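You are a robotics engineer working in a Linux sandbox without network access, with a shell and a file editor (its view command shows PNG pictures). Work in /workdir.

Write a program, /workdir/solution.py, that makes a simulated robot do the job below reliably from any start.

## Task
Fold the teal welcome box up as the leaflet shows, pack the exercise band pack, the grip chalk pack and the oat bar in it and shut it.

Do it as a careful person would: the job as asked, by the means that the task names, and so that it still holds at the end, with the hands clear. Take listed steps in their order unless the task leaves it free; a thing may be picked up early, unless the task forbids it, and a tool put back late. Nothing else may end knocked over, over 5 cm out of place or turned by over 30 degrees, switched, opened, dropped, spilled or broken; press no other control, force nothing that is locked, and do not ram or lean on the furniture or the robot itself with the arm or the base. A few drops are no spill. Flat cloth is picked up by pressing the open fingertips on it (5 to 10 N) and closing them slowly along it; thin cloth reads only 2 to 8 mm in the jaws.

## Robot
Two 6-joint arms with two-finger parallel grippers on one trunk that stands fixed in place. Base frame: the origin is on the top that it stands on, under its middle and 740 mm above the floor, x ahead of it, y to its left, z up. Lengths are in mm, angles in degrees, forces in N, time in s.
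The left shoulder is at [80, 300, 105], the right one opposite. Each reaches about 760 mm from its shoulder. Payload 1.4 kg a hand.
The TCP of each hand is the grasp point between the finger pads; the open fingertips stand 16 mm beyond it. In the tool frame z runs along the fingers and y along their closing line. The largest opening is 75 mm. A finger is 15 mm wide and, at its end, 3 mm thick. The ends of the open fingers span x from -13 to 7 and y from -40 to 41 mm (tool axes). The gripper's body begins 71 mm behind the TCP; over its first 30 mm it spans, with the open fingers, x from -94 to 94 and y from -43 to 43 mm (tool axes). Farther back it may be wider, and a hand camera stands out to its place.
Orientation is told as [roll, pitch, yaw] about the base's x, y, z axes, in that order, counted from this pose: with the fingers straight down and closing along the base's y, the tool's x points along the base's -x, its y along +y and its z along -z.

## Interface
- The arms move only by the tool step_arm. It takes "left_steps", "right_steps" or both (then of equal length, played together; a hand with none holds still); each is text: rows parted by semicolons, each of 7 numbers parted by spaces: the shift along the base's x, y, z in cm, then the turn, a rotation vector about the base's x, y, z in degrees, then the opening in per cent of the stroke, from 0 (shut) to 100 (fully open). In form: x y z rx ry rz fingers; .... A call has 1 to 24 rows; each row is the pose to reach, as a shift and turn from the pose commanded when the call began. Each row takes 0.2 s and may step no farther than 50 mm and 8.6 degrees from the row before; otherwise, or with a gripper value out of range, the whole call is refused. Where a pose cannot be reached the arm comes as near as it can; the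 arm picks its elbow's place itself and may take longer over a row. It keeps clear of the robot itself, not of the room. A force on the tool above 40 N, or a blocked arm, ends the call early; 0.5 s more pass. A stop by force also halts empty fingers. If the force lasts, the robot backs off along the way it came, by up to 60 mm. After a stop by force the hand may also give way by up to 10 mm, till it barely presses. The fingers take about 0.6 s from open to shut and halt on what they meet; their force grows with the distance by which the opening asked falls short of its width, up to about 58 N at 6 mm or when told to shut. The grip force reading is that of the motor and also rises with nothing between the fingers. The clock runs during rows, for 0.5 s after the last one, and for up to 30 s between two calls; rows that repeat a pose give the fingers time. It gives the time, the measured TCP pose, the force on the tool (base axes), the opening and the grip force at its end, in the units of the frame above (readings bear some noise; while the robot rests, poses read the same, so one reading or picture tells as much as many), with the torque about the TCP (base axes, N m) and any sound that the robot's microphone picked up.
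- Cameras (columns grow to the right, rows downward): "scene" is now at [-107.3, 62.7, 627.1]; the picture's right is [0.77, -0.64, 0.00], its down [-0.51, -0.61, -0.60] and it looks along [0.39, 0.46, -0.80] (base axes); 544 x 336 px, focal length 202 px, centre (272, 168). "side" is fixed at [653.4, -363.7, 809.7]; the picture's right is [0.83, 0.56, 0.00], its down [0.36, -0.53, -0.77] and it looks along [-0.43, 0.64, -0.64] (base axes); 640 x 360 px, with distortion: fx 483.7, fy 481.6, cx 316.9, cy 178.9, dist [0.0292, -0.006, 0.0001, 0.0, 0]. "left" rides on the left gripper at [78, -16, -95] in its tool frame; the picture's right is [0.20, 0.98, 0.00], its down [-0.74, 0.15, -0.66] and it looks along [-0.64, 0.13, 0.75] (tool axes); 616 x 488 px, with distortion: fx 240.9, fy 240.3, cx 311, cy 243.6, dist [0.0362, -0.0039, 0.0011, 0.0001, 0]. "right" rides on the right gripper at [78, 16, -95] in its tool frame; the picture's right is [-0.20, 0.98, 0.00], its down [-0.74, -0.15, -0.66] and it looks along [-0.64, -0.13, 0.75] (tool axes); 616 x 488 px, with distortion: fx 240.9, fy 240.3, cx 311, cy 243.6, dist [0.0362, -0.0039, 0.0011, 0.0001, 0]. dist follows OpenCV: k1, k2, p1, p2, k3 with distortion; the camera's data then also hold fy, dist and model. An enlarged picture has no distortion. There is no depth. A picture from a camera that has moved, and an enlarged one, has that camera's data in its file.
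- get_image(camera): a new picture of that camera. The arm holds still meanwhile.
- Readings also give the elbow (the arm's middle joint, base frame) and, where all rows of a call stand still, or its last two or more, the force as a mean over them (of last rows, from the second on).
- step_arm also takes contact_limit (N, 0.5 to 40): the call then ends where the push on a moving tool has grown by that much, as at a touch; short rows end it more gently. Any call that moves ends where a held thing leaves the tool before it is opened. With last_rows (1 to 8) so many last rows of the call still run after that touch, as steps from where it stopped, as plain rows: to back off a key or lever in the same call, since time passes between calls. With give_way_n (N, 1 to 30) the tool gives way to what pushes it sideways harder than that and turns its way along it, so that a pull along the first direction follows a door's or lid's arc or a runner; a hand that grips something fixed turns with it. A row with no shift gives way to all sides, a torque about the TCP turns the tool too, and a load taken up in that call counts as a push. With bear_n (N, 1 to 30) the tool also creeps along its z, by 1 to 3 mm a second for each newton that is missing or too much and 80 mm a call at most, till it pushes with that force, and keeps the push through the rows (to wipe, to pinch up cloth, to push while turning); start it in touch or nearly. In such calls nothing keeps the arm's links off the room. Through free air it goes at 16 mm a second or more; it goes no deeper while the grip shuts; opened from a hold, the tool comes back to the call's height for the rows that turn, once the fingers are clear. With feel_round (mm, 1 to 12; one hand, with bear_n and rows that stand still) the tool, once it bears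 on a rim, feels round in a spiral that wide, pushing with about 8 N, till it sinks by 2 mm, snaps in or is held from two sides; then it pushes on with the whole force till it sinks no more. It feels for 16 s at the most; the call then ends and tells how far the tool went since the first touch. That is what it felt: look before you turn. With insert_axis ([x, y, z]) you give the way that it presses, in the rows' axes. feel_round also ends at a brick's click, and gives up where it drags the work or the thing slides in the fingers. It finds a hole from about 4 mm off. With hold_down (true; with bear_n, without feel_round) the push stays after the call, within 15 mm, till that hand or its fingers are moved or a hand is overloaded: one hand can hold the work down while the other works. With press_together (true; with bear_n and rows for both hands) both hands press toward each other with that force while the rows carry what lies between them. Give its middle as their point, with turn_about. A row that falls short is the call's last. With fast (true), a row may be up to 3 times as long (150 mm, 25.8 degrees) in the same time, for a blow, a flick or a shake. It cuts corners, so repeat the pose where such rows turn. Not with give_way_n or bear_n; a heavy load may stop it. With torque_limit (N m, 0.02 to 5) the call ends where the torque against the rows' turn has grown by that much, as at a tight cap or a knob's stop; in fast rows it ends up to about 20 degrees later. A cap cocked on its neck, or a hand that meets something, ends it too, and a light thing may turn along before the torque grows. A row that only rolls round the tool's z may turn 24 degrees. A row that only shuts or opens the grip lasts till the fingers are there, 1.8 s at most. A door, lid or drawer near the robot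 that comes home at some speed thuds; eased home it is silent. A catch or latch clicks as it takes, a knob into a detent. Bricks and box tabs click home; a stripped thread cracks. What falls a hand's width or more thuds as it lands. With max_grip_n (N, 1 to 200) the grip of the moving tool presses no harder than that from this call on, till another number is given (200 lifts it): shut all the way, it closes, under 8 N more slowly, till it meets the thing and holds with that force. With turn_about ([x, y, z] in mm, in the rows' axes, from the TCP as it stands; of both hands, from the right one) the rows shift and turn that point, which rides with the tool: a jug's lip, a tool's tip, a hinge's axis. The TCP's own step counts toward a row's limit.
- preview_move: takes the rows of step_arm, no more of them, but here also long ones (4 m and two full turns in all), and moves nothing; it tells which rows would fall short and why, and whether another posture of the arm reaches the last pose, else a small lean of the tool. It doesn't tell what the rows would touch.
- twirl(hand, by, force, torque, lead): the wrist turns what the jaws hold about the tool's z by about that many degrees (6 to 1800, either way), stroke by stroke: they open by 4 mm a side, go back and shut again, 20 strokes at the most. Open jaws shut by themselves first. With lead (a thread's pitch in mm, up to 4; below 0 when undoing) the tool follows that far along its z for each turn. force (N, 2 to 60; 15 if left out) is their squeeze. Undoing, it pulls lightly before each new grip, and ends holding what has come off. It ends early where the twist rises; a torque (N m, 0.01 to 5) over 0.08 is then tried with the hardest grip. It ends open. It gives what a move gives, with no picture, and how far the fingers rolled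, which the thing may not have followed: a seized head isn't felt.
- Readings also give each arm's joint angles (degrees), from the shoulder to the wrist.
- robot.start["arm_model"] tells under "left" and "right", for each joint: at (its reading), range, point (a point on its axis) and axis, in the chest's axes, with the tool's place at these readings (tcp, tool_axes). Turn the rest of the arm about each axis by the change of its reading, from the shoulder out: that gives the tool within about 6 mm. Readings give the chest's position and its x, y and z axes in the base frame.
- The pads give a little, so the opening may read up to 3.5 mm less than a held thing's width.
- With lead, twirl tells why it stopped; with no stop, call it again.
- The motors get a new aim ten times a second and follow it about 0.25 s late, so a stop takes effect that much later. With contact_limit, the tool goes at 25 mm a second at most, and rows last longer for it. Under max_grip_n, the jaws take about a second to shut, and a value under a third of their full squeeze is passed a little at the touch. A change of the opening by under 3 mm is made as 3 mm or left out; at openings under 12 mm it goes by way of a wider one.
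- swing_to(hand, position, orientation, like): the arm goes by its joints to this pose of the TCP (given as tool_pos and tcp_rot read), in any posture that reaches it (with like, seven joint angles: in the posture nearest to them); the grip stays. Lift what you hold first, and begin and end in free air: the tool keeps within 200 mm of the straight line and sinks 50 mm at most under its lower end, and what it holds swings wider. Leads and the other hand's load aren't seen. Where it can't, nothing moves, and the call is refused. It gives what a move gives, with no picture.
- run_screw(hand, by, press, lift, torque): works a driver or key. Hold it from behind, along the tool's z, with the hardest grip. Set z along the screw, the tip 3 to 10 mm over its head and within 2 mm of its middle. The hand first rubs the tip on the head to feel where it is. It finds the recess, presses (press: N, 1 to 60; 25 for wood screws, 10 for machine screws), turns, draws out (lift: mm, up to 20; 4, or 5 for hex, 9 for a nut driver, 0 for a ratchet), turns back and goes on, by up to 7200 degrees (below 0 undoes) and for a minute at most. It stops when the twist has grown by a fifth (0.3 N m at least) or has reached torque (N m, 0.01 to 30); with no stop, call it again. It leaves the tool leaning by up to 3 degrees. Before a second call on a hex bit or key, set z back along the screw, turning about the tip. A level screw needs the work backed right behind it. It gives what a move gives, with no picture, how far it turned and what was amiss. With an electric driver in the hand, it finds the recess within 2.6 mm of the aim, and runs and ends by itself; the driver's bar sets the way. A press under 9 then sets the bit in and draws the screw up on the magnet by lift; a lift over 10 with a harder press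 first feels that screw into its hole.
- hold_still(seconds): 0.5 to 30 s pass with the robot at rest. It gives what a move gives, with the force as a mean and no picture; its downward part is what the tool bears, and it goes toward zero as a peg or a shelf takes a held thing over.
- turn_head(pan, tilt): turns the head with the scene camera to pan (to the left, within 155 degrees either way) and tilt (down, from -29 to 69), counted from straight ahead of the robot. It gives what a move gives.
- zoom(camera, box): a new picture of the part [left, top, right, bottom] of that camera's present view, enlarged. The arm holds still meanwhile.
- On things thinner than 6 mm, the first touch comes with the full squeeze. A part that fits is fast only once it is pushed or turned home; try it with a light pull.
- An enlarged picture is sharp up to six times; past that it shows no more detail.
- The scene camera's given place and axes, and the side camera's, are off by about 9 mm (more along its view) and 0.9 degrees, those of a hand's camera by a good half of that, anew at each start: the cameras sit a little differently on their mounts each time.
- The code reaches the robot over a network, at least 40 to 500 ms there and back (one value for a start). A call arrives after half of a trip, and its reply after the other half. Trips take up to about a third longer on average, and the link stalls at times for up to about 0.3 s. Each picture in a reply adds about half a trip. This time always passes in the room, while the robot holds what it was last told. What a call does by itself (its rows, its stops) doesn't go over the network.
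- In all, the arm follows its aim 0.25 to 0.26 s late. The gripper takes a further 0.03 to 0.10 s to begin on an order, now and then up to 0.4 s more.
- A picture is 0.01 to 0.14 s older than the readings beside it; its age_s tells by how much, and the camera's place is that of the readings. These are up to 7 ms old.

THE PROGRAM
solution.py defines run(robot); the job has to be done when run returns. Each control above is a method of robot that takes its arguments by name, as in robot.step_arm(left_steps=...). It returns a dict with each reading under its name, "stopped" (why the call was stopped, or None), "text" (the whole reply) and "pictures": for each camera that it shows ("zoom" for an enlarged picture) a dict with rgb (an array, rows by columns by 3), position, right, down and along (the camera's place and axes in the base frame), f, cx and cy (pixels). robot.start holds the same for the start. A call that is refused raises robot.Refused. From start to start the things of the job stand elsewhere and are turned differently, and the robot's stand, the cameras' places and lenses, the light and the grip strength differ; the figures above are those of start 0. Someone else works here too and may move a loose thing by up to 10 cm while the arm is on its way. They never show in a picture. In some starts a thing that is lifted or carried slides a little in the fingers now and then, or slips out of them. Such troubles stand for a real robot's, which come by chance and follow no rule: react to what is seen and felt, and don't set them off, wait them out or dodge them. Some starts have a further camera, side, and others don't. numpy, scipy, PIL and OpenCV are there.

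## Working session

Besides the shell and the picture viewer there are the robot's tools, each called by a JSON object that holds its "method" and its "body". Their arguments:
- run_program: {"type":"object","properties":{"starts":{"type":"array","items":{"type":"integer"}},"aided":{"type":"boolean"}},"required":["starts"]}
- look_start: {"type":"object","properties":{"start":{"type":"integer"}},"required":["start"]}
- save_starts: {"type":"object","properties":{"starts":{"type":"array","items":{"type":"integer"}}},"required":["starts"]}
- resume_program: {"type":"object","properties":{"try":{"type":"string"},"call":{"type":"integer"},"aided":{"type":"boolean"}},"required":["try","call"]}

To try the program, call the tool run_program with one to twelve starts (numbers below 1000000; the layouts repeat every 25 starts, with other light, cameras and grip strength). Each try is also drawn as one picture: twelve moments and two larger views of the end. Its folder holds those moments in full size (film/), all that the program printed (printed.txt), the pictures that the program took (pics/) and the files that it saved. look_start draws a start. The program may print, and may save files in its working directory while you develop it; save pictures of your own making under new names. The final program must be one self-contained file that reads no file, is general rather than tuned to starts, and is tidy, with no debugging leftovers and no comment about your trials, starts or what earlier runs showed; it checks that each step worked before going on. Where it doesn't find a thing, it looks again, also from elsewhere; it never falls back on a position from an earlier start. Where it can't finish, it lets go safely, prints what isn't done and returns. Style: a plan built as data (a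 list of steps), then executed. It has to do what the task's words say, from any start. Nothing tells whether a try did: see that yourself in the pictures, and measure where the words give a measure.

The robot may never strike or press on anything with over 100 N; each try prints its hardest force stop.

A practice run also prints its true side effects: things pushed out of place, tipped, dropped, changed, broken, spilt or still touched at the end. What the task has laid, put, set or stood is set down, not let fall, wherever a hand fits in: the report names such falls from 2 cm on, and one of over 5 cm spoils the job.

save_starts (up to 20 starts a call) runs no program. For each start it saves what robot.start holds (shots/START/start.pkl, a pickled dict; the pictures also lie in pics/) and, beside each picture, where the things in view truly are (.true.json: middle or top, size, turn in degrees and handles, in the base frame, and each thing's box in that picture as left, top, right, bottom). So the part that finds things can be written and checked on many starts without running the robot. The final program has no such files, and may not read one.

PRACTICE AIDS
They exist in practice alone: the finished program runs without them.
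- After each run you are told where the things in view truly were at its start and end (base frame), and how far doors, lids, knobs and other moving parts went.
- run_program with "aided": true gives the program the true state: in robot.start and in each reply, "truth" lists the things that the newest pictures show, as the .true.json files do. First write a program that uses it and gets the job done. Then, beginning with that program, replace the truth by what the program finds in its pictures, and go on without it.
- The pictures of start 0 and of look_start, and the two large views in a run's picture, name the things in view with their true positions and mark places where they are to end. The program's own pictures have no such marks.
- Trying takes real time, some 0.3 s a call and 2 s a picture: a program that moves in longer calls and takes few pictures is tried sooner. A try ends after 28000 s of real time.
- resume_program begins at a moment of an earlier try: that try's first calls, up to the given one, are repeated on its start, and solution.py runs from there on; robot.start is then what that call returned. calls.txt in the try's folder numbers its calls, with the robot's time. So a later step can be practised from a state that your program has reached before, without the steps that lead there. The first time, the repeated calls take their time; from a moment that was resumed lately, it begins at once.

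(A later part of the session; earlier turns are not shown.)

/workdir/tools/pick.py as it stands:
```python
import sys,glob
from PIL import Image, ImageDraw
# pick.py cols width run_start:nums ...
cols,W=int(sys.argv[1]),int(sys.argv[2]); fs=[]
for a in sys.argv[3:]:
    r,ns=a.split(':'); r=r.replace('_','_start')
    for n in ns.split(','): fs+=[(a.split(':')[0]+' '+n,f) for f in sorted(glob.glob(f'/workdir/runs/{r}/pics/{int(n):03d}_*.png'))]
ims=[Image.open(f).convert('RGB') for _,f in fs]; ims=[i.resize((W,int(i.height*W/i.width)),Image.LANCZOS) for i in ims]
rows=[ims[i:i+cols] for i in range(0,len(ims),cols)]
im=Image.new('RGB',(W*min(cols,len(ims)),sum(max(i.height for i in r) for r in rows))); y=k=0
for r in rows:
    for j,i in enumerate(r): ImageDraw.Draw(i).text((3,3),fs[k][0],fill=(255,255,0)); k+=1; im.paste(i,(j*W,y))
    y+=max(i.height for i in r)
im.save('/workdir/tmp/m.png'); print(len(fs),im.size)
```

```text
truly, at the start (base frame, mm): teal welcome box middle [226.0, 240.0, 2.0], turned 105.0 degrees; exercise band pack middle [10.0, 559.0, 17.0], turned 103.0 degrees; teal welcome box inside top [222.0, 239.0, 3.0], turned 105.0 degrees; grip chalk pack middle [99.0, 573.0, 17.0], turned 99.0 degrees; oat bar middle [183.0, 587.0, 16.0], turned 96.0 degrees; teal welcome box front wall middle [305.0, 262.0, 2.0], turned to 0.0 degrees (shut 90.0, open 0.0); teal welcome box right front ear middle [275.0, 366.0, 2.0], turned to -0.0 degrees (shut 90.0, open 0.0); teal welcome box left front ear middle [333.0, 157.0, 2.0], turned to -0.0 degrees (shut 90.0, open 0.0); teal welcome box right outer wall middle [194.0, 353.0, 2.0], turned to -0.0 degrees (shut 90.0, open 0.0); teal welcome box left outer wall middle [257.0, 126.0, 2.0], turned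 to -0.0 degrees (shut 90.0, open 0.0); teal welcome box right wall top middle [186.0, 384.0, 2.0], turned to 0.0 degrees (shut 90.0, open 0.0); teal welcome box left wall top middle [265.0, 95.0, 2.0], turned to 0.0 degrees (shut 90.0, open 0.0); teal welcome box right inner wall middle [177.0, 415.0, 2.0], turned to 0.0 degrees (shut 90.0, open 0.0); teal welcome box left inner wall middle [274.0, 65.0, 2.0], turned to 0.0 degrees (shut 90.0, open 0.0); teal welcome box back wall middle [145.0, 218.0, 2.0], turned to -0.0 degrees (shut 90.0, open 0.0); teal welcome box right back ear middle [118.0, 323.0, 2.0], turned to 0.0 degrees (shut 90.0, open 0.0)
truly, at the end (base frame, mm): teal welcome box middle [252.0, -4.0, 2.0], turned -90.0 degrees; exercise band pack middle [252.0, 2.0, 12.0], turned -89.0 degrees; teal welcome box inside top [256.0, -4.0, 3.0], turned -90.0 degrees; grip chalk pack middle [253.0, 1.0, 29.0], turned -90.0 degrees; oat bar middle [254.0, -1.0, 45.0], turned -89.0 degrees; teal welcome box right wall top middle [253.0, -90.0, 60.0], turned to 88.7 degrees (shut 90.0, open 0.0); teal welcome box right outer wall middle [253.0, -93.0, 31.0], turned to 89.5 degrees (shut 90.0, open 0.0); teal welcome box right front ear middle [222.0, -90.0, 29.0], turned to 89.6 degrees (shut 90.0, open 0.0); teal welcome box left wall top middle [252.0, 81.0, 60.0], turned to 87.0 degrees (shut 90.0, open 0.0); teal welcome box right inner wall middle [253.0, -86.0, 31.0], turned to 90.6 degrees (shut 90.0, open 0.0); teal welcome box left outer wall middle [252.0, 84.0, 31.0], turned to 89.5 degrees (shut 90.0, open 0.0); teal welcome box right back ear middle [282.0, -89.0, 29.0], turned to 89.7 degrees (shut 90.0, open 0.0); teal welcome box left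 front ear middle [221.0, 81.0, 29.0], turned to 89.5 degrees (shut 90.0, open 0.0); teal welcome box left back ear middle [281.0, 81.0, 29.0], turned to 89.5 degrees (shut 90.0, open 0.0); teal welcome box right lid wing middle [253.0, -78.0, 36.0], turned to 100.1 degrees (shut 90.0, open 0.0); teal welcome box left inner wall middle [252.0, 77.0, 31.0], turned to 92.3 degrees (shut 90.0, open 0.0)
truly, parts that move: teal welcome box front wall turns from 90 (shut) to 0 (open) degrees: 0 at the start, 0 to 140.2 on the way, 89.4 at the end; teal welcome box right front ear turns from 90 (shut) to 0 (open) degrees: -0 at the start, -7.8 to 157.7 on the way, 89.6 at the end; teal welcome box left front ear turns from 90 (shut) to 0 (open) degrees: -0 at the start, -7.8 to 155.2 on the way, 89.5 at the end; teal welcome box right outer wall turns from 90 (shut) to 0 (open) degrees: -0 at the start, -0 to 90.6 on the way, 89.5 at the end; teal welcome box left outer wall turns from 90 (shut) to 0 (open) degrees: -0 at the start, -0.5 to 90.5 on the way, 89.5 at the end; teal welcome box right wall top turns from 90 (shut) to 0 (open) degrees: 0 at the start, 0 to 98.5 on the way, 88.7 at the end; teal welcome box left wall top turns from 90 (shut) to 0 (open) degrees: 0 at the start, -0.1 to 95.2 on the way, 87 at the end; teal welcome box right inner wall turns from 90 (shut) to 0 (open) degrees: 0 at the start, 0 to 108.5 on the way, 90.6 at the end
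The box is folded, packed and shut.

start 106: the program ran to its end; ended at 1418 s after 568 calls; force stops 0; side effects: none; picture: runs/081_start106/film.png
truly, at the start (base frame, mm): teal welcome box middle [237.0, 194.0, 2.0], turned 80.0 degrees; exercise band pack middle [33.0, 522.0, 17.0], turned 105.0 degrees; teal welcome box inside top [233.0, 195.0, 3.0], turned 80.0 degrees; grip chalk pack middle [121.0, 539.0, 17.0], turned 101.0 degrees; oat bar middle [205.0, 555.0, 16.0], turned 98.0 degrees; teal welcome box right front ear middle [336.0, 287.0, 2.0], turned to -0.0 degrees (shut 90.0, open 0.0); teal welcome box front wall middle [319.0, 180.0, 2.0], turned to -0.0 degrees (shut 90.0, open 0.0); teal welcome box right outer wall middle [257.0, 310.0, 2.0], turned to -0.0 degrees (shut 90.0, open 0.0); teal welcome box right wall top middle [263.0, 342.0, 2.0], turned to 0.0 degrees (shut 90.0, open 0.0); teal welcome box right inner wall middle [268.0, 373.0, 2.0], turned to 0.0 degrees (shut 90.0, open 0.0); teal welcome box right back ear middle [176.0, 315.0, 2.0], turned to 0.0 degrees (shut 90.0, open 0.0); teal welcome box left front ear middle [299.0, 73.0, 2.0], turned to -0.0 degrees (shut 90.0, open 0.0); teal welcome box back wall middle [155.0, 209.0, 2.0], turned to -0.0 degrees (shut 90.0, open 0.0); teal welcome box left outer wall middle [217.0, 79.0, 2.0], turned to -0.0 degrees (shut 90.0, open 0.0); teal welcome box right lid wing middle [92.0, 320.0, 2.0], turned to 0.0 degrees (shut 90.0, open 0.0); teal welcome box left wall top middle [212.0, 47.0, 2.0], turned to 0.0 degrees (shut 90.0, open 0.0)
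truly, at the end (base frame, mm): teal welcome box middle [244.0, 1.0, 2.0], turned -90.0 degrees; exercise band pack middle [244.0, 7.0, 12.0], turned -90.0 degrees; teal welcome box inside top [248.0, 1.0, 3.0], turned -90.0 degrees; grip chalk pack middle [245.0, 3.0, 29.0], turned -90.0 degrees; oat bar middle [247.0, 3.0, 45.0], turned -89.0 degrees; welcome box board middle [126.0, 540.0, 4.0], turned 101.0 degrees; teal welcome box left wall top middle [243.0, 86.0, 60.0], turned to 87.7 degrees (shut 90.0, open 0.0); teal welcome box left outer wall middle [243.0, 89.0, 31.0], turned to 89.5 degrees (shut 90.0, open 0.0); teal welcome box right wall top middle [244.0, -85.0, 60.0], turned to 88.9 degrees (shut 90.0, open 0.0); teal welcome box right outer wall middle [244.0, -88.0, 31.0], turned to 89.5 degrees (shut 90.0, open 0.0); teal welcome box left back ear middle [273.0, 86.0, 29.0], turned to 89.5 degrees (shut 90.0, open 0.0); teal welcome box left front ear middle [213.0, 85.0, 29.0], turned to 89.5 degrees (shut 90.0, open 0.0); teal welcome box left inner wall middle [243.0, 82.0, 31.0], turned to 91.6 degrees (shut 90.0, open 0.0); teal welcome box right front ear middle [214.0, -85.0, 29.0], turned to 89.7 degrees (shut 90.0, open 0.0); teal welcome box right back ear middle [274.0, -84.0, 29.0], turned to 89.5 degrees (shut 90.0, open 0.0); teal welcome box right inner wall middle [244.0, -81.0, 31.0], turned to 90.4 degrees (shut 90.0, open 0.0)
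truly, parts that move: teal welcome box right front ear turns from 90 (shut) to 0 (open) degrees: -0 at the start, -8.2 to 158.5 on the way, 89.7 at the end; teal welcome box front wall turns from 90 (shut) to 0 (open) degrees: -0 at the start, -0 to 140.3 on the way, 89.2 at the end; teal welcome box right outer wall turns from 90 (shut) to 0 (open) degrees: -0 at the start, -0 to 90.5 on the way, 89.5 at the end; teal welcome box right wall top turns from 90 (shut) to 0 (open) degrees: 0 at the start, 0 to 99.2 on the way, 88.9 at the end; teal welcome box right inner wall turns from 90 (shut) to 0 (open) degrees: 0 at the start, 0 to 108.1 on the way, 90.4 at the end; teal welcome box right back ear turns from 90 (shut) to 0 (open) degrees: 0 at the start, 0 to 157 on the way, 89.5 at the end; teal welcome box left front ear turns from 90 (shut) to 0 (open) degrees: -0 at the start, -8.2 to 156 on the way, 89.5 at the end; teal welcome box back wall turns from 90 (shut) to 0 (open) degrees: -0 at the start, -0.1 to 133.3 on the way, 91.2 at the end
The box is folded, packed and shut.

start 107: the program ran to its end; ended at 1354 s after 569 calls; force stops 0; side effects: none; picture: runs/081_start107/film.png
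truly, at the start (base frame, mm): teal welcome box middle [203.0, 163.0, 2.0], turned 90.0 degrees; exercise band pack middle [30.0, 480.0, 17.0], turned 93.0 degrees; teal welcome box inside top [199.0, 163.0, 3.0], turned 90.0 degrees; grip chalk pack middle [120.0, 479.0, 17.0], turned 89.0 degrees; oat bar middle [205.0, 478.0, 16.0], turned 86.0 degrees; teal welcome box right front ear middle [285.0, 271.0, 2.0], turned to -0.0 degrees (shut 90.0, open 0.0); teal welcome box front wall middle [286.0, 163.0, 2.0], turned to 0.0 degrees (shut 90.0, open 0.0); teal welcome box right outer wall middle [203.0, 280.0, 2.0], turned to -0.0 degrees (shut 90.0, open 0.0); teal welcome box right wall top middle [203.0, 313.0, 2.0], turned to 0.0 degrees (shut 90.0, open 0.0); teal welcome box right inner wall middle [204.0, 345.0, 2.0], turned to 0.0 degrees (shut 90.0, open 0.0); teal welcome box left front ear middle [285.0, 54.0, 2.0], turned to -0.0 degrees (shut 90.0, open 0.0); teal welcome box right back ear middle [122.0, 272.0, 2.0], turned to 0.0 degrees (shut 90.0, open 0.0); teal welcome box back wall middle [120.0, 163.0, 2.0], turned to -0.0 degrees (shut 90.0, open 0.0); teal welcome box left outer wall middle [203.0, 45.0, 2.0], turned to -0.0 degrees (shut 90.0, open 0.0); welcome box board middle [125.0, 479.0, 4.0], turned 89.0 degrees; teal welcome box left inner wall middle [203.0, -19.0, 2.0], turned to 0.0 degrees (shut 90.0, open 0.0)
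truly, at the end (base frame, mm): teal welcome box middle [251.0, -76.0, 2.0], turned -90.0 degrees; exercise band pack middle [250.0, -70.0, 12.0], turned -90.0 degrees; teal welcome box inside top [255.0, -76.0, 3.0], turned -90.0 degrees; grip chalk pack middle [210.0, 406.0, 17.0], turned 19.0 degrees; oat bar middle [201.0, 484.0, 16.0], turned 86.0 degrees; teal welcome box right wall top middle [252.0, -161.0, 60.0], turned to 89.1 degrees (shut 90.0, open 0.0); teal welcome box right lid wing middle [306.0, -173.0, 113.0], turned to 0.1 degrees (shut 90.0, open 0.0); teal welcome box right outer wall middle [252.0, -164.0, 31.0], turned to 89.5 degrees (shut 90.0, open 0.0); teal welcome box right front ear middle [222.0, -161.0, 29.0], turned to 89.5 degrees (shut 90.0, open 0.0); teal welcome box right inner wall middle [252.0, -157.0, 31.0], turned to 90.2 degrees (shut 90.0, open 0.0); teal welcome box right back ear middle [282.0, -161.0, 29.0], turned to 89.5 degrees (shut 90.0, open 0.0); welcome box board middle [124.0, 480.0, 4.0], turned 89.0 degrees; teal welcome box front wall middle [197.0, -76.0, 30.0], turned to 90.2 degrees (shut 90.0, open 0.0); teal welcome box lid middle [306.0, -75.0, 112.0], turned to 0.5 degrees (shut 90.0, open 0.0); teal welcome box back wall middle [305.0, -75.0, 31.0], turned to 89.6 degrees (shut 90.0, open 0.0); teal welcome box tuck flap middle [305.0, -75.0, 190.0], turned to 1.0 degrees (shut 90.0, open 0.0)
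truly, parts that move: teal welcome box right front ear turns from 90 (shut) to 0 (open) degrees: -0 at the start, -8.5 to 155.4 on the way, 89.5 at the end; teal welcome box front wall turns from 90 (shut) to 0 (open) degrees: 0 at the start, 0 to 140.5 on the way, 90.2 at the end; teal welcome box right outer wall turns from 90 (shut) to 0 (open) degrees: -0 at the start, -0 to 90.5 on the way, 89.5 at the end; teal welcome box right wall top turns from 90 (shut) to 0 (open) degrees: 0 at the start, 0 to 98.5 on the way, 89.1 at the end; teal welcome box right inner wall turns from 90 (shut) to 0 (open) degrees: 0 at the start, 0 to 107.6 on the way, 90.2 at the end; teal welcome box left front ear turns from 90 (shut) to 0 (open) degrees: -0 at the start, -8.5 to 156.6 on the way, 89.5 at the end; teal welcome box right back ear turns from 90 (shut) to 0 (open) degrees: 0 at the start, 0 to 156.9 on the way, 89.5 at the end; teal welcome box back wall turns from 90 (shut) to 0 (open) degrees: -0 at the start, -0.3 to 133.6 on the way, 89.6 at the end
Could not pack the grip chalk pack: the grip chalk pack is not in the jaws.
Could not pack the grip chalk pack: the grip chalk pack is not in the jaws.
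Could not pack the grip chalk pack: the grip chalk pack does not get to the box.
Could not pack the grip chalk pack: the grip chalk pack is not in the jaws.
Could not pack the grip chalk pack: the grip chalk pack is not in the jaws.
Could not pack the grip chalk pack: the grip chalk pack is not in the jaws.
Could not pack the grip chalk pack: the grip chalk pack is not in the jaws.
Could not pack the grip chalk pack: the grip chalk pack is not in the jaws.
Not done: pack the grip chalk pack; pack the oat bar; fold the left wing in; fold the right wing in; fold the tuck in; shut the lid.

start 108: the program ran to its end; ended at 1381 s after 570 calls; force stops 0; side effects: none; picture: runs/081_start108/film.png
truly, at the start (base frame, mm): teal welcome box middle [196.0, 227.0, 2.0], turned 74.0 degrees; exercise band pack middle [52.0, 501.0, 17.0], turned 110.0 degrees; teal welcome box inside top [192.0, 228.0, 3.0], turned 74.0 degrees; grip chalk pack middle [138.0, 526.0, 17.0], turned 106.0 degrees; oat bar middle [220.0, 549.0, 16.0], turned 103.0 degrees; teal welcome box right front ear middle [305.0, 308.0, 2.0], turned to -0.0 degrees (shut 90.0, open 0.0); teal welcome box front wall middle [275.0, 203.0, 2.0], turned to 0.0 degrees (shut 90.0, open 0.0); teal welcome box right outer wall middle [229.0, 339.0, 2.0], turned to -0.0 degrees (shut 90.0, open 0.0); teal welcome box right wall top middle [238.0, 370.0, 2.0], turned to 0.0 degrees (shut 90.0, open 0.0); teal welcome box right inner wall middle [247.0, 401.0, 2.0], turned to 0.0 degrees (shut 90.0, open 0.0); teal welcome box left front ear middle [243.0, 99.0, 2.0], turned to -0.0 degrees (shut 90.0, open 0.0); teal welcome box right back ear middle [148.0, 354.0, 2.0], turned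 to 0.0 degrees (shut 90.0, open 0.0); teal welcome box back wall middle [116.0, 250.0, 2.0], turned to -0.0 degrees (shut 90.0, open 0.0); teal welcome box left outer wall middle [162.0, 114.0, 2.0], turned to -0.0 degrees (shut 90.0, open 0.0); teal welcome box left wall top middle [153.0, 83.0, 2.0], turned to 0.0 degrees (shut 90.0, open 0.0); teal welcome box right lid wing middle [65.0, 368.0, 2.0], turned to 0.0 degrees (shut 90.0, open 0.0)
truly, at the end (base frame, mm): teal welcome box middle [249.0, 6.0, 2.0], turned -89.0 degrees; exercise band pack middle [252.0, 13.0, 12.0], turned -89.0 degrees; teal welcome box inside top [253.0, 6.0, 3.0], turned -89.0 degrees; grip chalk pack middle [251.0, 8.0, 29.0], turned -89.0 degrees; oat bar middle [252.0, 8.0, 45.0], turned -89.0 degrees; welcome box board middle [143.0, 527.0, 4.0], turned 106.0 degrees; teal welcome box left wall top middle [248.0, 91.0, 60.0], turned to 86.4 degrees (shut 90.0, open 0.0); teal welcome box left outer wall middle [248.0, 94.0, 31.0], turned to 89.5 degrees (shut 90.0, open 0.0); teal welcome box left front ear middle [217.0, 91.0, 29.0], turned to 89.5 degrees (shut 90.0, open 0.0); teal welcome box left back ear middle [278.0, 91.0, 29.0], turned to 89.5 degrees (shut 90.0, open 0.0); teal welcome box left inner wall middle [248.0, 87.0, 31.0], turned to 92.9 degrees (shut 90.0, open 0.0); teal welcome box right wall top middle [250.0, -79.0, 60.0], turned to 89.9 degrees (shut 90.0, open 0.0); teal welcome box right outer wall middle [250.0, -83.0, 31.0], turned to 89.5 degrees (shut 90.0, open 0.0); teal welcome box left lid wing middle [249.0, 78.0, 37.0], turned to 103.2 degrees (shut 90.0, open 0.0); teal welcome box right front ear middle [219.0, -80.0, 29.0], turned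 to 89.7 degrees (shut 90.0, open 0.0); teal welcome box right inner wall middle [250.0, -76.0, 31.0], turned to 89.4 degrees (shut 90.0, open 0.0)
truly, parts that move: teal welcome box right front ear turns from 90 (shut) to 0 (open) degrees: -0 at the start, -7.1 to 157.4 on the way, 89.7 at the end; teal welcome box front wall turns from 90 (shut) to 0 (open) degrees: 0 at the start, 0 to 139.8 on the way, 89.3 at the end; teal welcome box right outer wall turns from 90 (shut) to 0 (open) degrees: -0 at the start, -0 to 90.5 on the way, 89.5 at the end; teal welcome box right wall top turns from 90 (shut) to 0 (open) degrees: 0 at the start, 0 to 98.1 on the way, 89.9 at the end; teal welcome box right inner wall turns from 90 (shut) to 0 (open) degrees: 0 at the start, 0 to 104.8 on the way, 89.4 at the end; teal welcome box left front ear turns from 90 (shut) to 0 (open) degrees: -0 at the start, -7.1 to 155.6 on the way, 89.5 at the end; teal welcome box right back ear turns from 90 (shut) to 0 (open) degrees: 0 at the start, 0 to 159.1 on the way, 89.7 at the end; teal welcome box back wall turns from 90 (shut) to 0 (open) degrees: -0 at the start, -0 to 132.8 on the way, 91.1 at the end
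The box is folded, packed and shut.

start 109: the program ran to its end; ended at 1525 s after 614 calls; force stops 0; side effects: none; picture: runs/081_start109/film.png
truly, at the start (base frame, mm): teal welcome box middle [243.0, 197.0, 2.0], turned 80.0 degrees; exercise band pack middle [21.0, 606.0, 17.0], turned 76.0 degrees; teal welcome box inside top [239.0, 198.0, 3.0], turned 80.0 degrees; grip chalk pack middle [106.0, 578.0, 17.0], turned 72.0 degrees; oat bar middle [187.0, 552.0, 16.0], turned 69.0 degrees; teal welcome box right front ear middle [342.0, 290.0, 2.0], turned to -0.0 degrees (shut 90.0, open 0.0); teal welcome box front wall middle [324.0, 183.0, 2.0], turned to -0.0 degrees (shut 90.0, open 0.0); teal welcome box right outer wall middle [263.0, 313.0, 2.0], turned to -0.0 degrees (shut 90.0, open 0.0); teal welcome box right wall top middle [269.0, 345.0, 2.0], turned to 0.0 degrees (shut 90.0, open 0.0); teal welcome box right inner wall middle [275.0, 376.0, 2.0], turned to 0.0 degrees (shut 90.0, open 0.0); teal welcome box right back ear middle [181.0, 318.0, 2.0], turned to 0.0 degrees (shut 90.0, open 0.0); teal welcome box left front ear middle [304.0, 76.0, 2.0], turned to -0.0 degrees (shut 90.0, open 0.0); teal welcome box back wall middle [161.0, 212.0, 2.0], turned to -0.0 degrees (shut 90.0, open 0.0); teal welcome box left outer wall middle [222.0, 82.0, 2.0], turned to -0.0 degrees (shut 90.0, open 0.0); teal welcome box right lid wing middle [98.0, 323.0, 2.0], turned to 0.0 degrees (shut 90.0, open 0.0); teal welcome box left wall top middle [217.0, 50.0, 2.0], turned to 0.0 degrees (shut 90.0, open 0.0)
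truly, at the end (base frame, mm): teal welcome box middle [253.0, -1.0, 2.0], turned -88.0 degrees; exercise band pack middle [252.0, 3.0, 12.0], turned -88.0 degrees; teal welcome box inside top [257.0, 0.0, 3.0], turned -88.0 degrees; grip chalk pack middle [252.0, 7.0, 29.0], turned -88.0 degrees; oat bar middle [252.0, 5.0, 45.0], turned -88.0 degrees; teal welcome box right wall top middle [257.0, -86.0, 60.0], turned to 88.9 degrees (shut 90.0, open 0.0); teal welcome box right outer wall middle [257.0, -89.0, 31.0], turned to 89.5 degrees (shut 90.0, open 0.0); teal welcome box right front ear middle [226.0, -87.0, 29.0], turned to 89.5 degrees (shut 90.0, open 0.0); teal welcome box left wall top middle [250.0, 85.0, 60.0], turned to 85.8 degrees (shut 90.0, open 0.0); teal welcome box left outer wall middle [250.0, 88.0, 31.0], turned to 89.5 degrees (shut 90.0, open 0.0); teal welcome box right inner wall middle [256.0, -82.0, 31.0], turned to 90.4 degrees (shut 90.0, open 0.0); teal welcome box left front ear middle [220.0, 83.0, 29.0], turned to 89.5 degrees (shut 90.0, open 0.0); teal welcome box right back ear middle [286.0, -85.0, 29.0], turned to 89.5 degrees (shut 90.0, open 0.0); teal welcome box left back ear middle [280.0, 86.0, 29.0], turned to 89.5 degrees (shut 90.0, open 0.0); teal welcome box left inner wall middle [251.0, 81.0, 32.0], turned to 93.5 degrees (shut 90.0, open 0.0); teal welcome box right lid wing middle [257.0, -73.0, 37.0], turned to 103.2 degrees (shut 90.0, open 0.0)
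truly, parts that move: teal welcome box right front ear turns from 90 (shut) to 0 (open) degrees: -0 at the start, -7.2 to 156.1 on the way, 89.5 at the end; teal welcome box front wall turns from 90 (shut) to 0 (open) degrees: -0 at the start, -0 to 139.9 on the way, 89.4 at the end; teal welcome box right outer wall turns from 90 (shut) to 0 (open) degrees: -0 at the start, -0.1 to 90.5 on the way, 89.5 at the end; teal welcome box right wall top turns from 90 (shut) to 0 (open) degrees: 0 at the start, 0 to 98.9 on the way, 88.9 at the end; teal welcome box right inner wall turns from 90 (shut) to 0 (open) degrees: 0 at the start, 0 to 108.4 on the way, 90.4 at the end; teal welcome box right back ear turns from 90 (shut) to 0 (open) degrees: 0 at the start, -1.4 to 159 on the way, 89.5 at the end; teal welcome box left front ear turns from 90 (shut) to 0 (open) degrees: -0 at the start, -7.2 to 155.6 on the way, 89.5 at the end; teal welcome box back wall turns from 90 (shut) to 0 (open) degrees: -0 at the start, -0.1 to 135.5 on the way, 91 at the end
Could not stand the front and back walls up: the back is not folded far enough.
Could not fold the tuck in: the tuck is not folded far enough.
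The box is folded, packed and shut.

start 110: the program ran to its end; ended at 1340 s after 578 calls; force stops 0; side effects: none; picture: runs/081_start110/film.png
truly, at the start (base frame, mm): teal welcome box middle [178.0, 208.0, 2.0], turned 90.0 degrees; exercise band pack middle [49.0, 518.0, 17.0], turned 102.0 degrees; teal welcome box inside top [174.0, 208.0, 3.0], turned 90.0 degrees; grip chalk pack middle [138.0, 531.0, 17.0], turned 99.0 degrees; oat bar middle [222.0, 543.0, 16.0], turned 95.0 degrees; teal welcome box right front ear middle [259.0, 317.0, 2.0], turned to -0.0 degrees (shut 90.0, open 0.0); teal welcome box front wall middle [261.0, 208.0, 2.0], turned to 0.0 degrees (shut 90.0, open 0.0); teal welcome box right outer wall middle [178.0, 325.0, 2.0], turned to -0.0 degrees (shut 90.0, open 0.0); teal welcome box right wall top middle [178.0, 358.0, 2.0], turned to 0.0 degrees (shut 90.0, open 0.0); teal welcome box left front ear middle [260.0, 100.0, 2.0], turned to -0.0 degrees (shut 90.0, open 0.0); teal welcome box right inner wall middle [178.0, 390.0, 2.0], turned to 0.0 degrees (shut 90.0, open 0.0); teal welcome box left outer wall middle [179.0, 90.0, 2.0], turned to -0.0 degrees (shut 90.0, open 0.0); teal welcome box right back ear middle [96.0, 316.0, 2.0], turned to 0.0 degrees (shut 90.0, open 0.0); teal welcome box back wall middle [95.0, 208.0, 2.0], turned to -0.0 degrees (shut 90.0, open 0.0); teal welcome box left wall top middle [179.0, 58.0, 2.0], turned to 0.0 degrees (shut 90.0, open 0.0); teal welcome box left inner wall middle [179.0, 26.0, 2.0], turned to 0.0 degrees (shut 90.0, open 0.0)
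truly, at the end (base frame, mm): teal welcome box middle [250.0, 3.0, 2.0], turned -89.0 degrees; exercise band pack middle [252.0, 8.0, 12.0], turned -89.0 degrees; teal welcome box inside top [254.0, 3.0, 3.0], turned -89.0 degrees; grip chalk pack middle [250.0, 15.0, 29.0], turned -88.0 degrees; oat bar middle [252.0, 13.0, 45.0], turned -88.0 degrees; welcome box board middle [142.0, 532.0, 4.0], turned 98.0 degrees; teal welcome box left wall top middle [249.0, 88.0, 60.0], turned to 88.6 degrees (shut 90.0, open 0.0); teal welcome box left outer wall middle [249.0, 92.0, 31.0], turned to 89.5 degrees (shut 90.0, open 0.0); teal welcome box right wall top middle [251.0, -82.0, 60.0], turned to 89.2 degrees (shut 90.0, open 0.0); teal welcome box right outer wall middle [251.0, -85.0, 31.0], turned to 89.5 degrees (shut 90.0, open 0.0); teal welcome box left front ear middle [218.0, 88.0, 29.0], turned to 89.5 degrees (shut 90.0, open 0.0); teal welcome box right front ear middle [221.0, -82.0, 29.0], turned to 89.5 degrees (shut 90.0, open 0.0); teal welcome box left inner wall middle [249.0, 85.0, 31.0], turned to 90.7 degrees (shut 90.0, open 0.0); teal welcome box left back ear middle [279.0, 89.0, 29.0], turned to 89.5 degrees (shut 90.0, open 0.0); teal welcome box right inner wall middle [251.0, -78.0, 31.0], turned to 90.1 degrees (shut 90.0, open 0.0); teal welcome box right back ear middle [281.0, -81.0, 29.0], turned to 89.7 degrees (shut 90.0, open 0.0)
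truly, parts that move: teal welcome box right front ear turns from 90 (shut) to 0 (open) degrees: -0 at the start, -8.3 to 155.5 on the way, 89.5 at the end; teal welcome box front wall turns from 90 (shut) to 0 (open) degrees: 0 at the start, 0 to 140.5 on the way, 89.2 at the end; teal welcome box right outer wall turns from 90 (shut) to 0 (open) degrees: -0 at the start, -0 to 90.5 on the way, 89.5 at the end; teal welcome box right wall top turns from 90 (shut) to 0 (open) degrees: 0 at the start, 0 to 98.4 on the way, 89.2 at the end; teal welcome box left front ear turns from 90 (shut) to 0 (open) degrees: -0 at the start, -8.3 to 155.2 on the way, 89.5 at the end; teal welcome box right inner wall turns from 90 (shut) to 0 (open) degrees: 0 at the start, 0 to 107.8 on the way, 90.1 at the end; teal welcome box left outer wall turns from 90 (shut) to 0 (open) degrees: -0 at the start, -0.6 to 90.5 on the way, 89.5 at the end; teal welcome box right back ear turns from 90 (shut) to 0 (open) degrees: 0 at the start, -0.3 to 163.2 on the way, 89.7 at the end
The box is folded, packed and shut.

start 111: the program ran to its end; ended at 1461 s after 575 calls; force stops 0; side effects: none; picture: runs/081_start111/film.png
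truly, at the start (base frame, mm): teal welcome box middle [215.0, 183.0, 2.0], turned 68.0 degrees; exercise band pack middle [48.0, 537.0, 17.0], turned 117.0 degrees; teal welcome box inside top [211.0, 184.0, 3.0], turned 68.0 degrees; grip chalk pack middle [131.0, 573.0, 17.0], turned 114.0 degrees; oat bar middle [209.0, 606.0, 16.0], turned 110.0 degrees; teal welcome box right front ear middle [331.0, 253.0, 2.0], turned to -0.0 degrees (shut 90.0, open 0.0); teal welcome box right inner wall middle [283.0, 351.0, 2.0], turned to 0.0 degrees (shut 90.0, open 0.0); teal welcome box right wall top middle [271.0, 322.0, 2.0], turned to 0.0 degrees (shut 90.0, open 0.0); teal welcome box right outer wall middle [259.0, 292.0, 2.0], turned to -0.0 degrees (shut 90.0, open 0.0); teal welcome box front wall middle [292.0, 152.0, 2.0], turned to 0.0 degrees (shut 90.0, open 0.0); teal welcome box right back ear middle [180.0, 314.0, 2.0], turned to 0.0 degrees (shut 90.0, open 0.0); teal welcome box back wall middle [138.0, 214.0, 2.0], turned to -0.0 degrees (shut 90.0, open 0.0); teal welcome box left front ear middle [250.0, 52.0, 2.0], turned to -0.0 degrees (shut 90.0, open 0.0); teal welcome box right lid wing middle [99.0, 335.0, 2.0], turned to 0.0 degrees (shut 90.0, open 0.0); teal welcome box left outer wall middle [171.0, 74.0, 2.0], turned to -0.0 degrees (shut 90.0, open 0.0); teal welcome box lid middle [63.0, 244.0, 2.0], turned to -0.0 degrees (shut 90.0, open 0.0)
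truly, at the end (base frame, mm): teal welcome box middle [250.0, -1.0, 2.0], turned -90.0 degrees; exercise band pack middle [254.0, 1.0, 12.0], turned -89.0 degrees; teal welcome box inside top [254.0, -1.0, 3.0], turned -90.0 degrees; grip chalk pack middle [250.0, 4.0, 29.0], turned -90.0 degrees; oat bar middle [250.0, 4.0, 45.0], turned -89.0 degrees; teal welcome box right wall top middle [251.0, -86.0, 60.0], turned to 87.9 degrees (shut 90.0, open 0.0); teal welcome box right outer wall middle [251.0, -90.0, 31.0], turned to 89.5 degrees (shut 90.0, open 0.0); teal welcome box right front ear middle [220.0, -86.0, 29.0], turned to 89.7 degrees (shut 90.0, open 0.0); teal welcome box left wall top middle [250.0, 84.0, 60.0], turned to 87.7 degrees (shut 90.0, open 0.0); teal welcome box left outer wall middle [249.0, 88.0, 31.0], turned to 89.5 degrees (shut 90.0, open 0.0); teal welcome box right inner wall middle [251.0, -82.0, 31.0], turned to 91.3 degrees (shut 90.0, open 0.0); teal welcome box right back ear middle [281.0, -86.0, 29.0], turned to 89.8 degrees (shut 90.0, open 0.0); teal welcome box left front ear middle [219.0, 84.0, 29.0], turned to 89.5 degrees (shut 90.0, open 0.0); teal welcome box left inner wall middle [250.0, 80.0, 31.0], turned to 91.6 degrees (shut 90.0, open 0.0); teal welcome box right lid wing middle [252.0, -74.0, 36.0], turned to 99.9 degrees (shut 90.0, open 0.0); teal welcome box left back ear middle [279.0, 84.0, 29.0], turned to 89.5 degrees (shut 90.0, open 0.0)
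truly, parts that move: teal welcome box right front ear turns from 90 (shut) to 0 (open) degrees: -0 at the start, -8.7 to 157.7 on the way, 89.7 at the end; teal welcome box right inner wall turns from 90 (shut) to 0 (open) degrees: 0 at the start, 0 to 108.5 on the way, 91.3 at the end; teal welcome box right wall top turns from 90 (shut) to 0 (open) degrees: 0 at the start, 0 to 99.1 on the way, 87.9 at the end; teal welcome box right outer wall turns from 90 (shut) to 0 (open) degrees: -0 at the start, -0 to 90.5 on the way, 89.5 at the end; teal welcome box front wall turns from 90 (shut) to 0 (open) degrees: 0 at the start, 0 to 140.6 on the way, 89.4 at the end; teal welcome box right back ear turns from 90 (shut) to 0 (open) degrees: 0 at the start, 0 to 159 on the way, 89.8 at the end; teal welcome box back wall turns from 90 (shut) to 0 (open) degrees: -0 at the start, -0 to 133.7 on the way, 91 at the end; teal welcome box left front ear turns from 90 (shut) to 0 (open) degrees: -0 at the start, -8.7 to 158 on the way, 89.5 at the end
The box is folded, packed and shut.
```

```bash
cd /workdir; ls runs/081_start107/pics/*.png | xargs -n1 basename | tail -62 | tr '\n' ' '; echo; sed -n 400,570p runs/081_start107/calls.txt | grep -v step_arm | tr '\n' ';'; cat tools/ends.py; ls runs/081_start107; cat src/dev.py | head -80
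```

```text
333_zoom.png 367_zoom.png 378_zoom.png 383_zoom.png 420_zoom.png 432_zoom.png 440_zoom.png 441_zoom.png 444_left.png 446_left.png 448_left.png 453_left.png 459_zoom.png 467_left.png 468_zoom.png 472_left.png 474_left.png 477_left.png 483_zoom.png 485_left.png 487_left.png 491_left.png 498_zoom.png 500_left.png 502_left.png 506_left.png 513_zoom.png 515_left.png 526_zoom.png 528_left.png 530_left.png 532_left.png 534_left.png 539_left.png 543_zoom.png 546_left.png 549_left.png 551_left.png 553_left.png 555_left.png 558_left.png 562_zoom.png 566_left.png 569_left.png 571_left.png 573_left.png 575_left.png 579_left.png 583_zoom.png 586_left.png 590_left.png 592_left.png 594_left.png 596_left.png 601_left.png 605_zoom.png 608_left.png 611_left.png 613_left.png 615_left.png 617_left.png 621_left.png 
400 920.5 s get_image;405 928.9 s get_image;411 943.5 s zoom;419 959.0 s get_image;420 960.4 s zoom;423 980.9 s get_image;425 986.7 s get_image;428 995.4 s get_image;434 1008.2 s zoom;436 1012.9 s get_image;438 1016.9 s get_image;442 1024.4 s get_image;448 1037.5 s zoom;450 1042.7 s get_image;452 1047.0 s get_image;456 1054.5 s get_image;463 1068.2 s zoom;465 1076.9 s get_image;475 1119.0 s zoom;477 1123.7 s get_image;479 1127.9 s get_image;481 1132.9 s get_image;483 1138.9 s get_image;487 1147.0 s get_image;491 1153.9 s zoom;494 1163.1 s get_image;497 1176.0 s get_image;499 1180.0 s get_image;501 1184.9 s get_image;503 1190.3 s get_image;506 1196.8 s get_image;510 1203.5 s zoom;513 1213.6 s get_image;516 1227.0 s get_image;518 1231.0 s get_image;520 1235.8 s get_image;522 1240.2 s get_image;526 1247.5 s get_image;530 1254.2 s zoom;533 1263.2 s get_image;536 1276.4 s get_image;538 1280.4 s get_image;540 1285.3 s get_image;542 1289.7 s get_image;547 1298.1 s get_image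;551 1305.1 s zoom;554 1314.3 s get_image;557 1327.0 s get_image;559 1331.2 s get_image;561 1336.3 s get_image;563 1341.3 s get_image;566 1347.6 s get_image;import sys,glob
from PIL import Image, ImageDraw
ds=sorted(glob.glob('/workdir/runs/%s_start*'%sys.argv[1])); W,H=300,240
im=Image.new('RGB',(6*W,2*H*((len(ds)+5)//6)))
for k,d in enumerate(ds):
    a=Image.open(sorted(glob.glob(d+'/film/11_*.png'))[0]).convert('RGB').crop((240,140,420,290)).resize((W,H),Image.LANCZOS)
    b=Image.open(sorted(glob.glob(d+'/pics/*_left.png'))[-1]).convert('RGB').crop((130,20,490,308)).resize((W,H),Image.LANCZOS)
    ImageDraw.Draw(a).text((3,3),d.split('start')[-1],fill=(255,255,0))
    im.paste(a,(k%6*W,k//6*2*H)); im.paste(b,(k%6*W,k//6*2*H+H))
im.save('/workdir/tmp/m.png')
calls.txt
film
film.png
pics
printed.txt
solution.py

import pickle, os
np.set_printoptions(suppress=True, precision=1, linewidth=200)
class Spy:
    late=False; verbose=False
    def __init__(s,robot): s._r=robot; s.start=robot.start; s.Refused=robot.Refused; s.n=0; s.T={}; s.fresh=set(); s._up(robot.start)
    def _up(s,r):
        if r.get('truth'): s.fresh=set()
        for t in r.get('truth',[]):
            k=t['name'].replace('teal welcome box','').strip() or 'box'; s.T[k]=t; s.fresh.add(k)
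        if r.get('stopped'): print('STOP call',s.n,r['stopped'][:90])
        for l in r.get('text','').split('\n'):
            if any(w in l.lower() for w in ('click','thud','sound','heard','crack')): print('  SOUND',s.n,l[-160:]); continue
            if ':' not in l or not any(l.startswith(x) for x in ('clock','left_','right_','chest','head','left joints','right joints')):
                if l and l!='taken' and 'stops so far' not in l and 'stopped in row' not in l and 'times;' not in l and 'enlarged' not in l: print('  TEXT',s.n,l[:200])
        return r
    def __getattr__(s,name):
        def f(**kw):
            s.n+=1; return s._up(getattr(s._r,name)(**kw))
        return f
    def angles(s,skip=()):
        b=s.T.get('box')
        if not b: return ''
        return 'box %d,%d,%d y%d t%s '%(*b['centre'],wrap(b['yaw']+90),b.get('tilt'))+' '.join('%s=%.0f'%(''.join(w[0] for w in n.split())+('' if n in s.fresh else '?'),t['now']) for n,t in sorted(s.T.items()) if 'now' in t and abs(t['now'])>1.5 and not (s.late and not any(w in n for w in ('lid','tuck'))))
def show(b,tag,hands=HANDS):
    for h in hands:
        a=b.arms[h]; p,R=a.pose(); p1,R1=a.pose(a.aim); t=p+R[:,2]*TIP
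        print(tag,h[0],'#%d'%b.robot.n,'tip',t,'off',t-p1-R1[:,2]*TIP,'dq',a.q-a.aim,'F',np.array(b.reply[h+'_ft_force']),'gap',b.gap(h))
def save(b,name):
    r=b.robot; b.robot=None; rep=b.reply; b.reply={k:v for k,v in rep.items() if k!='pictures'}
    pickle.dump((b.__dict__|{'arms':{h:a.__dict__ for h,a in b.arms.items()}},r.n,r.T),open(name+'.pkl','wb')); b.robot=r; print('CHECKPOINT',name,'call',r.n)
def restore(cls,robot,path):
    d,n,T=pickle.load(open(path,'rb')); b=cls.__new__(cls); b.folds={}; b.gaze=None; b.hues={'left':[177]}; b.edge=338; b.leeway=25; b.__dict__.update(d); arms={}
    for h,x in d['arms'].items(): arms[h]=Arm.__new__(Arm); arms[h].push=np.zeros(3); arms[h].__dict__.update(x); arms[h].err=arms[h].err[:18]
    b.arms=arms; b.robot=Spy(robot); b.robot.n=n; b.robot.T=T|b.robot.T; return b


def preview(b,h,poses):
    a=b.arms[h]; p0,R0=a.chain(a.told)[:2]
    t='; '.join(' '.join('%.3f'%v for v in (*(p-p0)/10,*rotvec(R@R0.T),a.grip)) for p,R in poses)
    b.robot.n+=1; return b.robot._r.preview_move(**{h+'_steps':t})['text']

def tipbox(b,h):
    p,R=b.arms[h].pose(); return rot_z(-b.box[2])@(p+R[:,2]*TIP-[*b.box[:2],0])
def look(b,tag,hands=(),at=(0,0,20),half=260):
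    if Spy.verbose: b.close_up(b.to_base(*at),half)
    print('   ',tag,'#%d'%b.robot.n,*['%s%s F%s g%.1f'%(h[0],b.felt(h),rot_z(-b.box[2])@np.array(b.reply[h+'_ft_force'])*[1,b.side,1],b.gap(h)) for h in hands],b.robot.angles() if Spy.verbose else '')

def seen(b,cam,box0,spread,guesses,balls,fits,scores):
    box,folds,agree,due=fits[np.argmax(scores)]; T={n:t for n,t in b.robot.T.items()}
    pickle.dump((cam,box0,b.folds,spread,guesses,balls,T,b.robot.fresh),open('obs%03d.pkl'%b.robot.n,'wb'))
    print('  seen #%d' % b.robot.n, box, '%d/%d'%(agree,due), ' '.join('%s=%.0f' % (''.join(w[0] for w in n.split()), folds[n]) for n in list(spread)[1:]), [int(s) for s in scores] if len(fits)>1 else '', '|', b.robot.angles())
def items(b): return ' '.join('%s%s %s y%d t%d'%(n[:5],'' if n in b.robot.fresh else '?',np.array(t['centre']),t['yaw'],t['tilt']) for n,t in b.robot.T.items() if n in PACKS)
def failed(b):
    import traceback
    print('   TB',' < '.join('%s:%d'%(f.name,f.lineno) for f in traceback.extract_tb(__import__('sys').exc_info()[2])[::-1])); b.close_up(b.to_base(0,0,30) if b.box is not None else vec(200,200,0),250); print('   ',b.robot.angles(),items(b)); LOG.append('retry#%d %s'%(b.robot.n,__import__('sys').exc_info()[1]))
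LOG=[]
def devrun(robot,first=0,last=99,path=None,verbose=(),prep=None):
    import traceback,time
    b=restore(Job,robot,'/workdir/runs/'+path) if path else Job(Spy(robot))
    if prep: prep(b)
    for k,step in list(enumerate(PLAN))[first:last+1]:
        Spy.verbose=k in verbose; print('STEP',k,step[0],'t=%d'%b.reply['clock'],'cpu=%d'%time.process_time())
        try: ok=b.attempt(*step)
        except Exception as e: print(traceback.format_exc()[-900:]); LOG.append('CRASH %r'%e); ok=False
        if not ok: LOG.append('FAILED %d %s'%(k,step[0])); save(b,'fail'); b.close_up(b.to_base(0,0,30),250); break
        save(b,'s%d'%k)
    print(' '*3000); print(' | '.join(LOG)); print(b.robot.angles(),items(b))
def here():
    run, start = os.path.basename(os.getcwd()).split('_start'); return int(run), int(start.split('_')[0])
```

```bash
cd /workdir && python3 tools/pick.py 6 320 081_107:472,474,477,485,487,491,500,502,506,513,528,530,532,534,539,546,549,551,553,555,558,575,579,601
```

```text
24 (1920, 1012)
```

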